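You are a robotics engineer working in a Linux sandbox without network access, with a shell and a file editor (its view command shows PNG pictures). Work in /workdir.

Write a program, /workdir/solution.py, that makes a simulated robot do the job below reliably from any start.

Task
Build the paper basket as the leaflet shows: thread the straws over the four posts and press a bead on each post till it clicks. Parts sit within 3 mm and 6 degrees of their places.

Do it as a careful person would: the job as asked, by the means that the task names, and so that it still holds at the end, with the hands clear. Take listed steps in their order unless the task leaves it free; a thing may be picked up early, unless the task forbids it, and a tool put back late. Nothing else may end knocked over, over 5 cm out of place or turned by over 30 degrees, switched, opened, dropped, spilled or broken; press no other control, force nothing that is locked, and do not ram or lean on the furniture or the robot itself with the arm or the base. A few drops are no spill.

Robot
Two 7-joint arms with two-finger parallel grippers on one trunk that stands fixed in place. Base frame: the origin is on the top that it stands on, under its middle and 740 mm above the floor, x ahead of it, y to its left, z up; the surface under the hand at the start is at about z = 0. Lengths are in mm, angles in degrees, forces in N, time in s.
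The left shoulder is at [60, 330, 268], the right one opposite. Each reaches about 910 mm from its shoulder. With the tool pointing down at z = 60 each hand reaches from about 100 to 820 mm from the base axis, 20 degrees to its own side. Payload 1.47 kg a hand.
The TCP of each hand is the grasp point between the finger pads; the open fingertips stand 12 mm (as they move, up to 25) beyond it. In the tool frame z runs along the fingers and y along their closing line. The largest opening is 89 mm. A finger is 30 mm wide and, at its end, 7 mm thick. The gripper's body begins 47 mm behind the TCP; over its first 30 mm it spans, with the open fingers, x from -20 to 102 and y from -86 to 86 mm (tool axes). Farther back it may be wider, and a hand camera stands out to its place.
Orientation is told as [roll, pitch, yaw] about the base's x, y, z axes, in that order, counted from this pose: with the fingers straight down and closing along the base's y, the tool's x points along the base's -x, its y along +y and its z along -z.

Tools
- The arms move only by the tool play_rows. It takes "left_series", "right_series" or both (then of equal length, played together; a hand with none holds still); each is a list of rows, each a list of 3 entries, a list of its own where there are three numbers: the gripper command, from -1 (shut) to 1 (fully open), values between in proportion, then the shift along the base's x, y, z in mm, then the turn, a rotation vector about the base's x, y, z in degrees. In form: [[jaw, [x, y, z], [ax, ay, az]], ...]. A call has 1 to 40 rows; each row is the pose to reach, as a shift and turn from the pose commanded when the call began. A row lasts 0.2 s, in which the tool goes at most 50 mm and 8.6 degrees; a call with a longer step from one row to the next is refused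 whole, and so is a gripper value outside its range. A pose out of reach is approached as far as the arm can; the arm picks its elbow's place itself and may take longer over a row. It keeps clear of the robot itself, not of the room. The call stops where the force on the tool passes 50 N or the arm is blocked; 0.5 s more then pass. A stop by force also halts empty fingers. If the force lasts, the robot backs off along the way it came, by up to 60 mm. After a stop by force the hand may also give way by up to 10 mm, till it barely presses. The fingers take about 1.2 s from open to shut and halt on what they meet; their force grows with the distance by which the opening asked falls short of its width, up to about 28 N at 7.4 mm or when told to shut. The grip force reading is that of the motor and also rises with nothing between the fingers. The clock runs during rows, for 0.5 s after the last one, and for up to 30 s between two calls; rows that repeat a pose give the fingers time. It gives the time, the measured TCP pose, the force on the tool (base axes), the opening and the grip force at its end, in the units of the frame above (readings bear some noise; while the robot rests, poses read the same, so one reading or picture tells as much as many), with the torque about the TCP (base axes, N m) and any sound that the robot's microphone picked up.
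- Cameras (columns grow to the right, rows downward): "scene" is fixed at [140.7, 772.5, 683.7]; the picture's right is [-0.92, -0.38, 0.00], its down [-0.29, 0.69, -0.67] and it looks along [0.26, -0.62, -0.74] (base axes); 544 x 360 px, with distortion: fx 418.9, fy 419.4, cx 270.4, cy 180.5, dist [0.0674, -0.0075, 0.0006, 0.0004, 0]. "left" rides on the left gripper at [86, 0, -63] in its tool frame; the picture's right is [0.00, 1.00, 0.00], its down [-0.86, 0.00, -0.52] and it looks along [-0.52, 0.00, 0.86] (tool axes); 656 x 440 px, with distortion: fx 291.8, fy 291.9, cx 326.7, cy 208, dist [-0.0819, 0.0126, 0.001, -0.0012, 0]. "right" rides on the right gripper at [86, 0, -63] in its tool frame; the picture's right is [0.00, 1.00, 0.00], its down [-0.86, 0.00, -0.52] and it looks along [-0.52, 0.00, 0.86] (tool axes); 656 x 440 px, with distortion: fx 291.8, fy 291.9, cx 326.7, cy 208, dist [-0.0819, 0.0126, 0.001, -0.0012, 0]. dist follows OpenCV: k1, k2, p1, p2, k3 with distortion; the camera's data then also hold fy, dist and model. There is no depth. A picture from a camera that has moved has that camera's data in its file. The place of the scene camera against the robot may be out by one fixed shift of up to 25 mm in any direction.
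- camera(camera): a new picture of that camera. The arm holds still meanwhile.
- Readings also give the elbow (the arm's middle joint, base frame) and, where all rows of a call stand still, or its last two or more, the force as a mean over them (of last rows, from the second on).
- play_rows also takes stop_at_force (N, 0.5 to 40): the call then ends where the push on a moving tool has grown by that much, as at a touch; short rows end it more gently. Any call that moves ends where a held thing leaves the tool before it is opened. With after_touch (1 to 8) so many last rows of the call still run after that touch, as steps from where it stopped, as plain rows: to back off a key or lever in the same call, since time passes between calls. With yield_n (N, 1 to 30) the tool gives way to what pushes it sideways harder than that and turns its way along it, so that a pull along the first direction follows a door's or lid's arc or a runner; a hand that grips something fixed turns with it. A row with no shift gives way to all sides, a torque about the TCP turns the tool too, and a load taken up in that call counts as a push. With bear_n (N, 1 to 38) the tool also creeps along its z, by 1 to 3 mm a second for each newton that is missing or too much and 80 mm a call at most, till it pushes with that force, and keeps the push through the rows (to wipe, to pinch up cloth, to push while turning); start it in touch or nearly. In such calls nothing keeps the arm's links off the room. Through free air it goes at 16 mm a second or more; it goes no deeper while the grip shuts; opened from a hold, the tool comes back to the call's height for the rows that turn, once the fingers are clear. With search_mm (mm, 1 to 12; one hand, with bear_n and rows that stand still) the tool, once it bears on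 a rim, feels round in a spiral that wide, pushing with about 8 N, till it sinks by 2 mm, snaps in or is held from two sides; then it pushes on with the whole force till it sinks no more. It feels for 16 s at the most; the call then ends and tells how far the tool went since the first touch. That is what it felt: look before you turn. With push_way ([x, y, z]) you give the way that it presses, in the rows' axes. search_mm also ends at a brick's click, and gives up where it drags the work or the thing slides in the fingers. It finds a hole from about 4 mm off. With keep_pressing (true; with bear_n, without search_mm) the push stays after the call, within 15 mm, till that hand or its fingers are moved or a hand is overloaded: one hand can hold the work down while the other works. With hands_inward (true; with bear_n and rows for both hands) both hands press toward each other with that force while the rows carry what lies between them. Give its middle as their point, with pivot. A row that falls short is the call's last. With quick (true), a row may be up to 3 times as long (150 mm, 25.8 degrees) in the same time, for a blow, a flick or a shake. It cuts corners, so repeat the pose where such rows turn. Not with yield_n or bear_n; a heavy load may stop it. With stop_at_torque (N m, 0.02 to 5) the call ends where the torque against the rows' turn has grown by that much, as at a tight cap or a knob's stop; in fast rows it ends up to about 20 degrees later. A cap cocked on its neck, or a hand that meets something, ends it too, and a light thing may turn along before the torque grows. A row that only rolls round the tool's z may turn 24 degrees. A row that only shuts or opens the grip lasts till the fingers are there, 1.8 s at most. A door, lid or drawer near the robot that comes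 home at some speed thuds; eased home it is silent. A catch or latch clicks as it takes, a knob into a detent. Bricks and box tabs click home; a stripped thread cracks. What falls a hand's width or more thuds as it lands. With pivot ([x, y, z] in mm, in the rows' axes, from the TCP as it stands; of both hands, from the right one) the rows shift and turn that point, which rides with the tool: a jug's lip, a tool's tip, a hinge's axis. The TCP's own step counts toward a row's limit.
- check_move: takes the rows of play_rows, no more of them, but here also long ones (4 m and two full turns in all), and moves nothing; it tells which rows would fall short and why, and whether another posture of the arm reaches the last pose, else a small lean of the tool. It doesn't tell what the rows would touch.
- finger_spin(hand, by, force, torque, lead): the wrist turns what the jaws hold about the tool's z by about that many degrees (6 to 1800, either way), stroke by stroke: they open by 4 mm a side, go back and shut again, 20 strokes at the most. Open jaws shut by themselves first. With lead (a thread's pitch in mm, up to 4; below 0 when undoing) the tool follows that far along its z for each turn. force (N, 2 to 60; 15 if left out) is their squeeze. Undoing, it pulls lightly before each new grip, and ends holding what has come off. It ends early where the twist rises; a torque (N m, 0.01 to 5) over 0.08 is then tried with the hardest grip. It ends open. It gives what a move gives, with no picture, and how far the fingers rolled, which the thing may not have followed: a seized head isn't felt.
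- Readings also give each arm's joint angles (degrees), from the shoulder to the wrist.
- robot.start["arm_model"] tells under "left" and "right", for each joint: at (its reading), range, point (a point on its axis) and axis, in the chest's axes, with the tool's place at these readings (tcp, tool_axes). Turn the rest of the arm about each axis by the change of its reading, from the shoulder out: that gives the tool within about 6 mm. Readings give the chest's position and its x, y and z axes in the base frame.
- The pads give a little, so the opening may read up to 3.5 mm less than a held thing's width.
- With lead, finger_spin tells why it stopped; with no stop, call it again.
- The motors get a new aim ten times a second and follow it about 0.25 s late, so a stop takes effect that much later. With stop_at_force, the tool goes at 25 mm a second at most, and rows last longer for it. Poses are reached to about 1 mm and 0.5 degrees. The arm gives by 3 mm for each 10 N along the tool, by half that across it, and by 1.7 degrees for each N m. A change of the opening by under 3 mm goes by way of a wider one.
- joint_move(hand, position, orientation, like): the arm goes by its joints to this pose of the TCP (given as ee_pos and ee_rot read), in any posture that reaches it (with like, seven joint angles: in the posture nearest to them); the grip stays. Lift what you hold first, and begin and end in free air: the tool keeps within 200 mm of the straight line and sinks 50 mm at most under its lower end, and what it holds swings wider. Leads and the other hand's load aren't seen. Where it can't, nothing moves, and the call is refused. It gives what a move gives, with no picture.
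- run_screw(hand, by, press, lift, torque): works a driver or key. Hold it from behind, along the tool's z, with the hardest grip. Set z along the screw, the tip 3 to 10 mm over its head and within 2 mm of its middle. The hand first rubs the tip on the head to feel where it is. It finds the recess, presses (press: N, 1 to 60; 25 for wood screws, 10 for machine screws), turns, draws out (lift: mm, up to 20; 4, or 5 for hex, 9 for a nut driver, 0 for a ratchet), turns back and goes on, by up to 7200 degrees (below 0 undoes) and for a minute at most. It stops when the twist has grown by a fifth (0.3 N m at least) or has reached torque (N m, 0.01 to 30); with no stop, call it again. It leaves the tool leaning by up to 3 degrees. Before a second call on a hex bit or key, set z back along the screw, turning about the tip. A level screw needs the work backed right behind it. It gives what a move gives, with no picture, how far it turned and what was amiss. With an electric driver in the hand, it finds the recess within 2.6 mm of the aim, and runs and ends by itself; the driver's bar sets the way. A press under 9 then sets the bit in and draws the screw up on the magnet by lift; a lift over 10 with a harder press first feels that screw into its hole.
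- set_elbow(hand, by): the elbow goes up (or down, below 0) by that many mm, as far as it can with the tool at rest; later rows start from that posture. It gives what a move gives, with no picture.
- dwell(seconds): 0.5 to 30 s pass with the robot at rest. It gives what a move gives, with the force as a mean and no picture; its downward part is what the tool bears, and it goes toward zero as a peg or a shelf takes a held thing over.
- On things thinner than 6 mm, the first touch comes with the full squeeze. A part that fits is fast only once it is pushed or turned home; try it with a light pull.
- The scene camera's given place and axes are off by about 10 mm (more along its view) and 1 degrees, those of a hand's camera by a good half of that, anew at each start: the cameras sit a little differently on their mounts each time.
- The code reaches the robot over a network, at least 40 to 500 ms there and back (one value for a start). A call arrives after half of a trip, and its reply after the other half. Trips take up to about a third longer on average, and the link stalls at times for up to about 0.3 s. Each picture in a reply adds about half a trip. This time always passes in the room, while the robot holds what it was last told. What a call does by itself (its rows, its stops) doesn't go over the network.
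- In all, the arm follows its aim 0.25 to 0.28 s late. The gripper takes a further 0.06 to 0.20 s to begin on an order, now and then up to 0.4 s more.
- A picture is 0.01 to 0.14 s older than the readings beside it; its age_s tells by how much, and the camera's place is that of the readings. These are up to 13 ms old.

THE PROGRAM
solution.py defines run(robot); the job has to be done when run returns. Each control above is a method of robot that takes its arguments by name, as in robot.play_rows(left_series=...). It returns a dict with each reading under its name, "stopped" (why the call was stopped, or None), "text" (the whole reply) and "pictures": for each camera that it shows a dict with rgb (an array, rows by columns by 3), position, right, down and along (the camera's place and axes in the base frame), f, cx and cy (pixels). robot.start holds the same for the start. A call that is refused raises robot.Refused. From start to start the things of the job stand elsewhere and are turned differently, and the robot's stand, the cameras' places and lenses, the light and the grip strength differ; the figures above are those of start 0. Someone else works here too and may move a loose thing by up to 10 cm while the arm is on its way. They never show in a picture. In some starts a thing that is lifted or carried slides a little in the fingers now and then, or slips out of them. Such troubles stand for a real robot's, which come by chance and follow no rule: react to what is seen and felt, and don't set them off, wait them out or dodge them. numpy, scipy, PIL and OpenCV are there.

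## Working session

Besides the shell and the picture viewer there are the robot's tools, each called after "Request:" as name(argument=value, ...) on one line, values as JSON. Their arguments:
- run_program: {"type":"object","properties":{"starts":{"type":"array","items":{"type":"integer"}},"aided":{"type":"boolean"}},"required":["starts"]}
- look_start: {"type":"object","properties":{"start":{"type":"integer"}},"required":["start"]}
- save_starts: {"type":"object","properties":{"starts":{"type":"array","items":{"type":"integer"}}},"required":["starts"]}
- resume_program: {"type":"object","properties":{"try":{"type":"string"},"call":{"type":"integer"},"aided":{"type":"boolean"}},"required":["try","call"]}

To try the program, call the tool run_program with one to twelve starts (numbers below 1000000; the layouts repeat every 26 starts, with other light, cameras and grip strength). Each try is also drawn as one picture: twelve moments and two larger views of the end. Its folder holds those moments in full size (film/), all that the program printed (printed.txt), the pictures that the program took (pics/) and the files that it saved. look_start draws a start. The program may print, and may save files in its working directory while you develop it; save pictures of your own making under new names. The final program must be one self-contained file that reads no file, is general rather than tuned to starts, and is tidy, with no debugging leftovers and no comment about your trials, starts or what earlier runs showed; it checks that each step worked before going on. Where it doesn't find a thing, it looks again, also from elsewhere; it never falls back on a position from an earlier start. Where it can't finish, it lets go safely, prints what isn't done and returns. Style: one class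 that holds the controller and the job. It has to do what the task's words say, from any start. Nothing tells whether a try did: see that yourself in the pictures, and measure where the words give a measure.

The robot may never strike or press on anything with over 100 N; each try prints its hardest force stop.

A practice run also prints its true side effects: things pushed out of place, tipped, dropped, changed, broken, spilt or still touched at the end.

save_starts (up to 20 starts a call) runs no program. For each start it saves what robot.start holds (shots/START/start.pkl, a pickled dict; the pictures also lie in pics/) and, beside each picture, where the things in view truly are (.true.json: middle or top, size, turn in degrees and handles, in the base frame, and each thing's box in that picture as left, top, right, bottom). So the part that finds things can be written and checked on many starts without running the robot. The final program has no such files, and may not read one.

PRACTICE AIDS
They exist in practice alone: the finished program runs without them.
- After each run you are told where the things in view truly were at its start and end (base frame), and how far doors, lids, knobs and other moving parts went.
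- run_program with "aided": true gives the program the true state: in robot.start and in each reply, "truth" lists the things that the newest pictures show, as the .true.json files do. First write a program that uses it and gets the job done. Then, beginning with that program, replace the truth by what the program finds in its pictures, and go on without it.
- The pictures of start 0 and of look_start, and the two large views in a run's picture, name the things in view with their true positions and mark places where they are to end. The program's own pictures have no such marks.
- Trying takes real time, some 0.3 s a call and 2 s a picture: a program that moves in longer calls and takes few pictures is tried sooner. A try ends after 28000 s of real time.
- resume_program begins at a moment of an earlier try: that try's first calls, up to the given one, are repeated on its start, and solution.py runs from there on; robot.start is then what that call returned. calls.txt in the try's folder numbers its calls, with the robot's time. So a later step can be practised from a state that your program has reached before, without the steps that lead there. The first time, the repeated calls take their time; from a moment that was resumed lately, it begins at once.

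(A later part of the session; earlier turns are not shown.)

View /workdir/runs/042_start117/film.png

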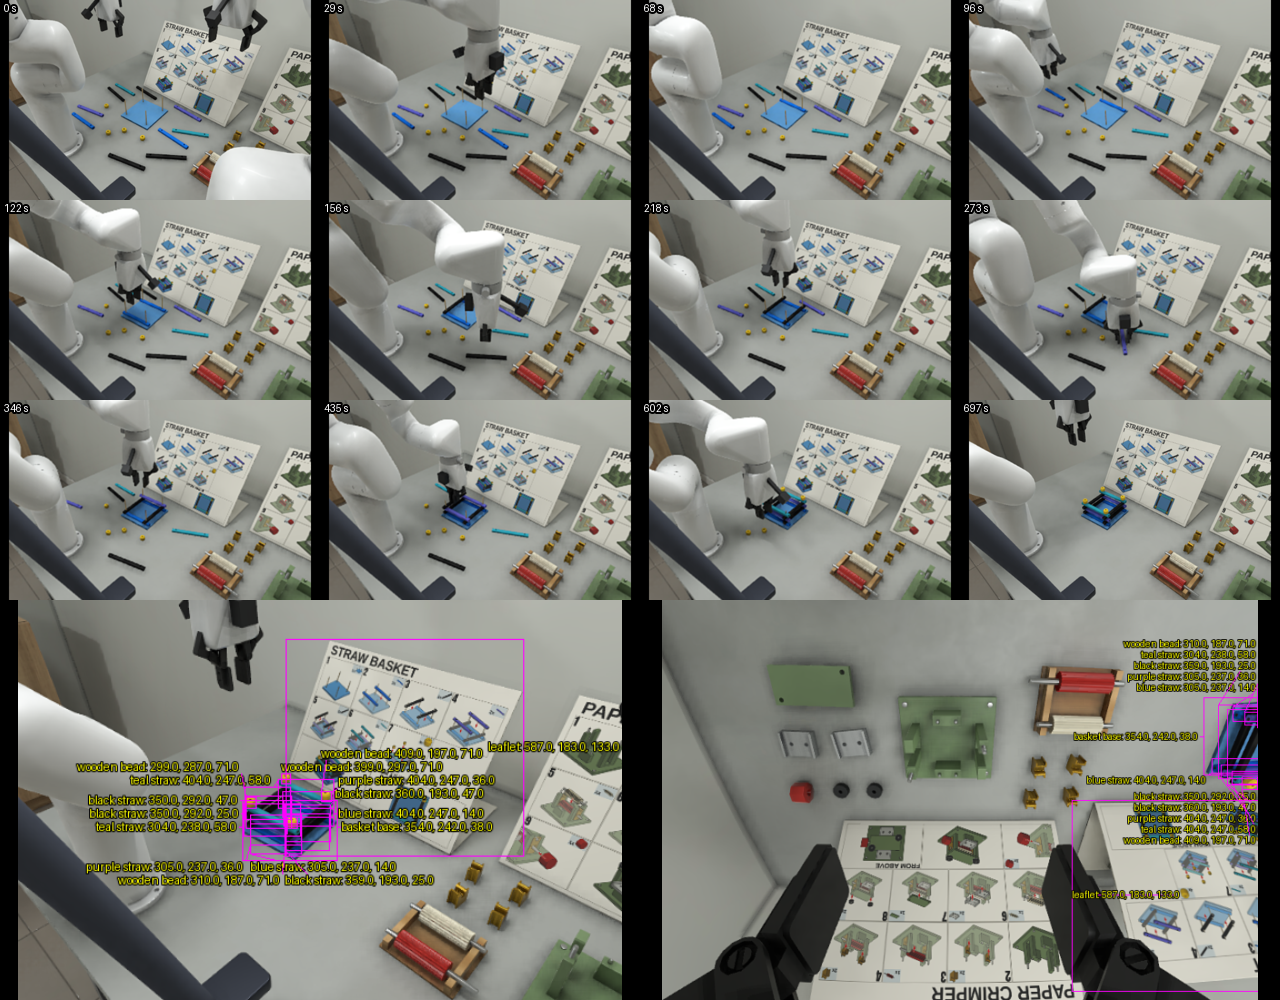

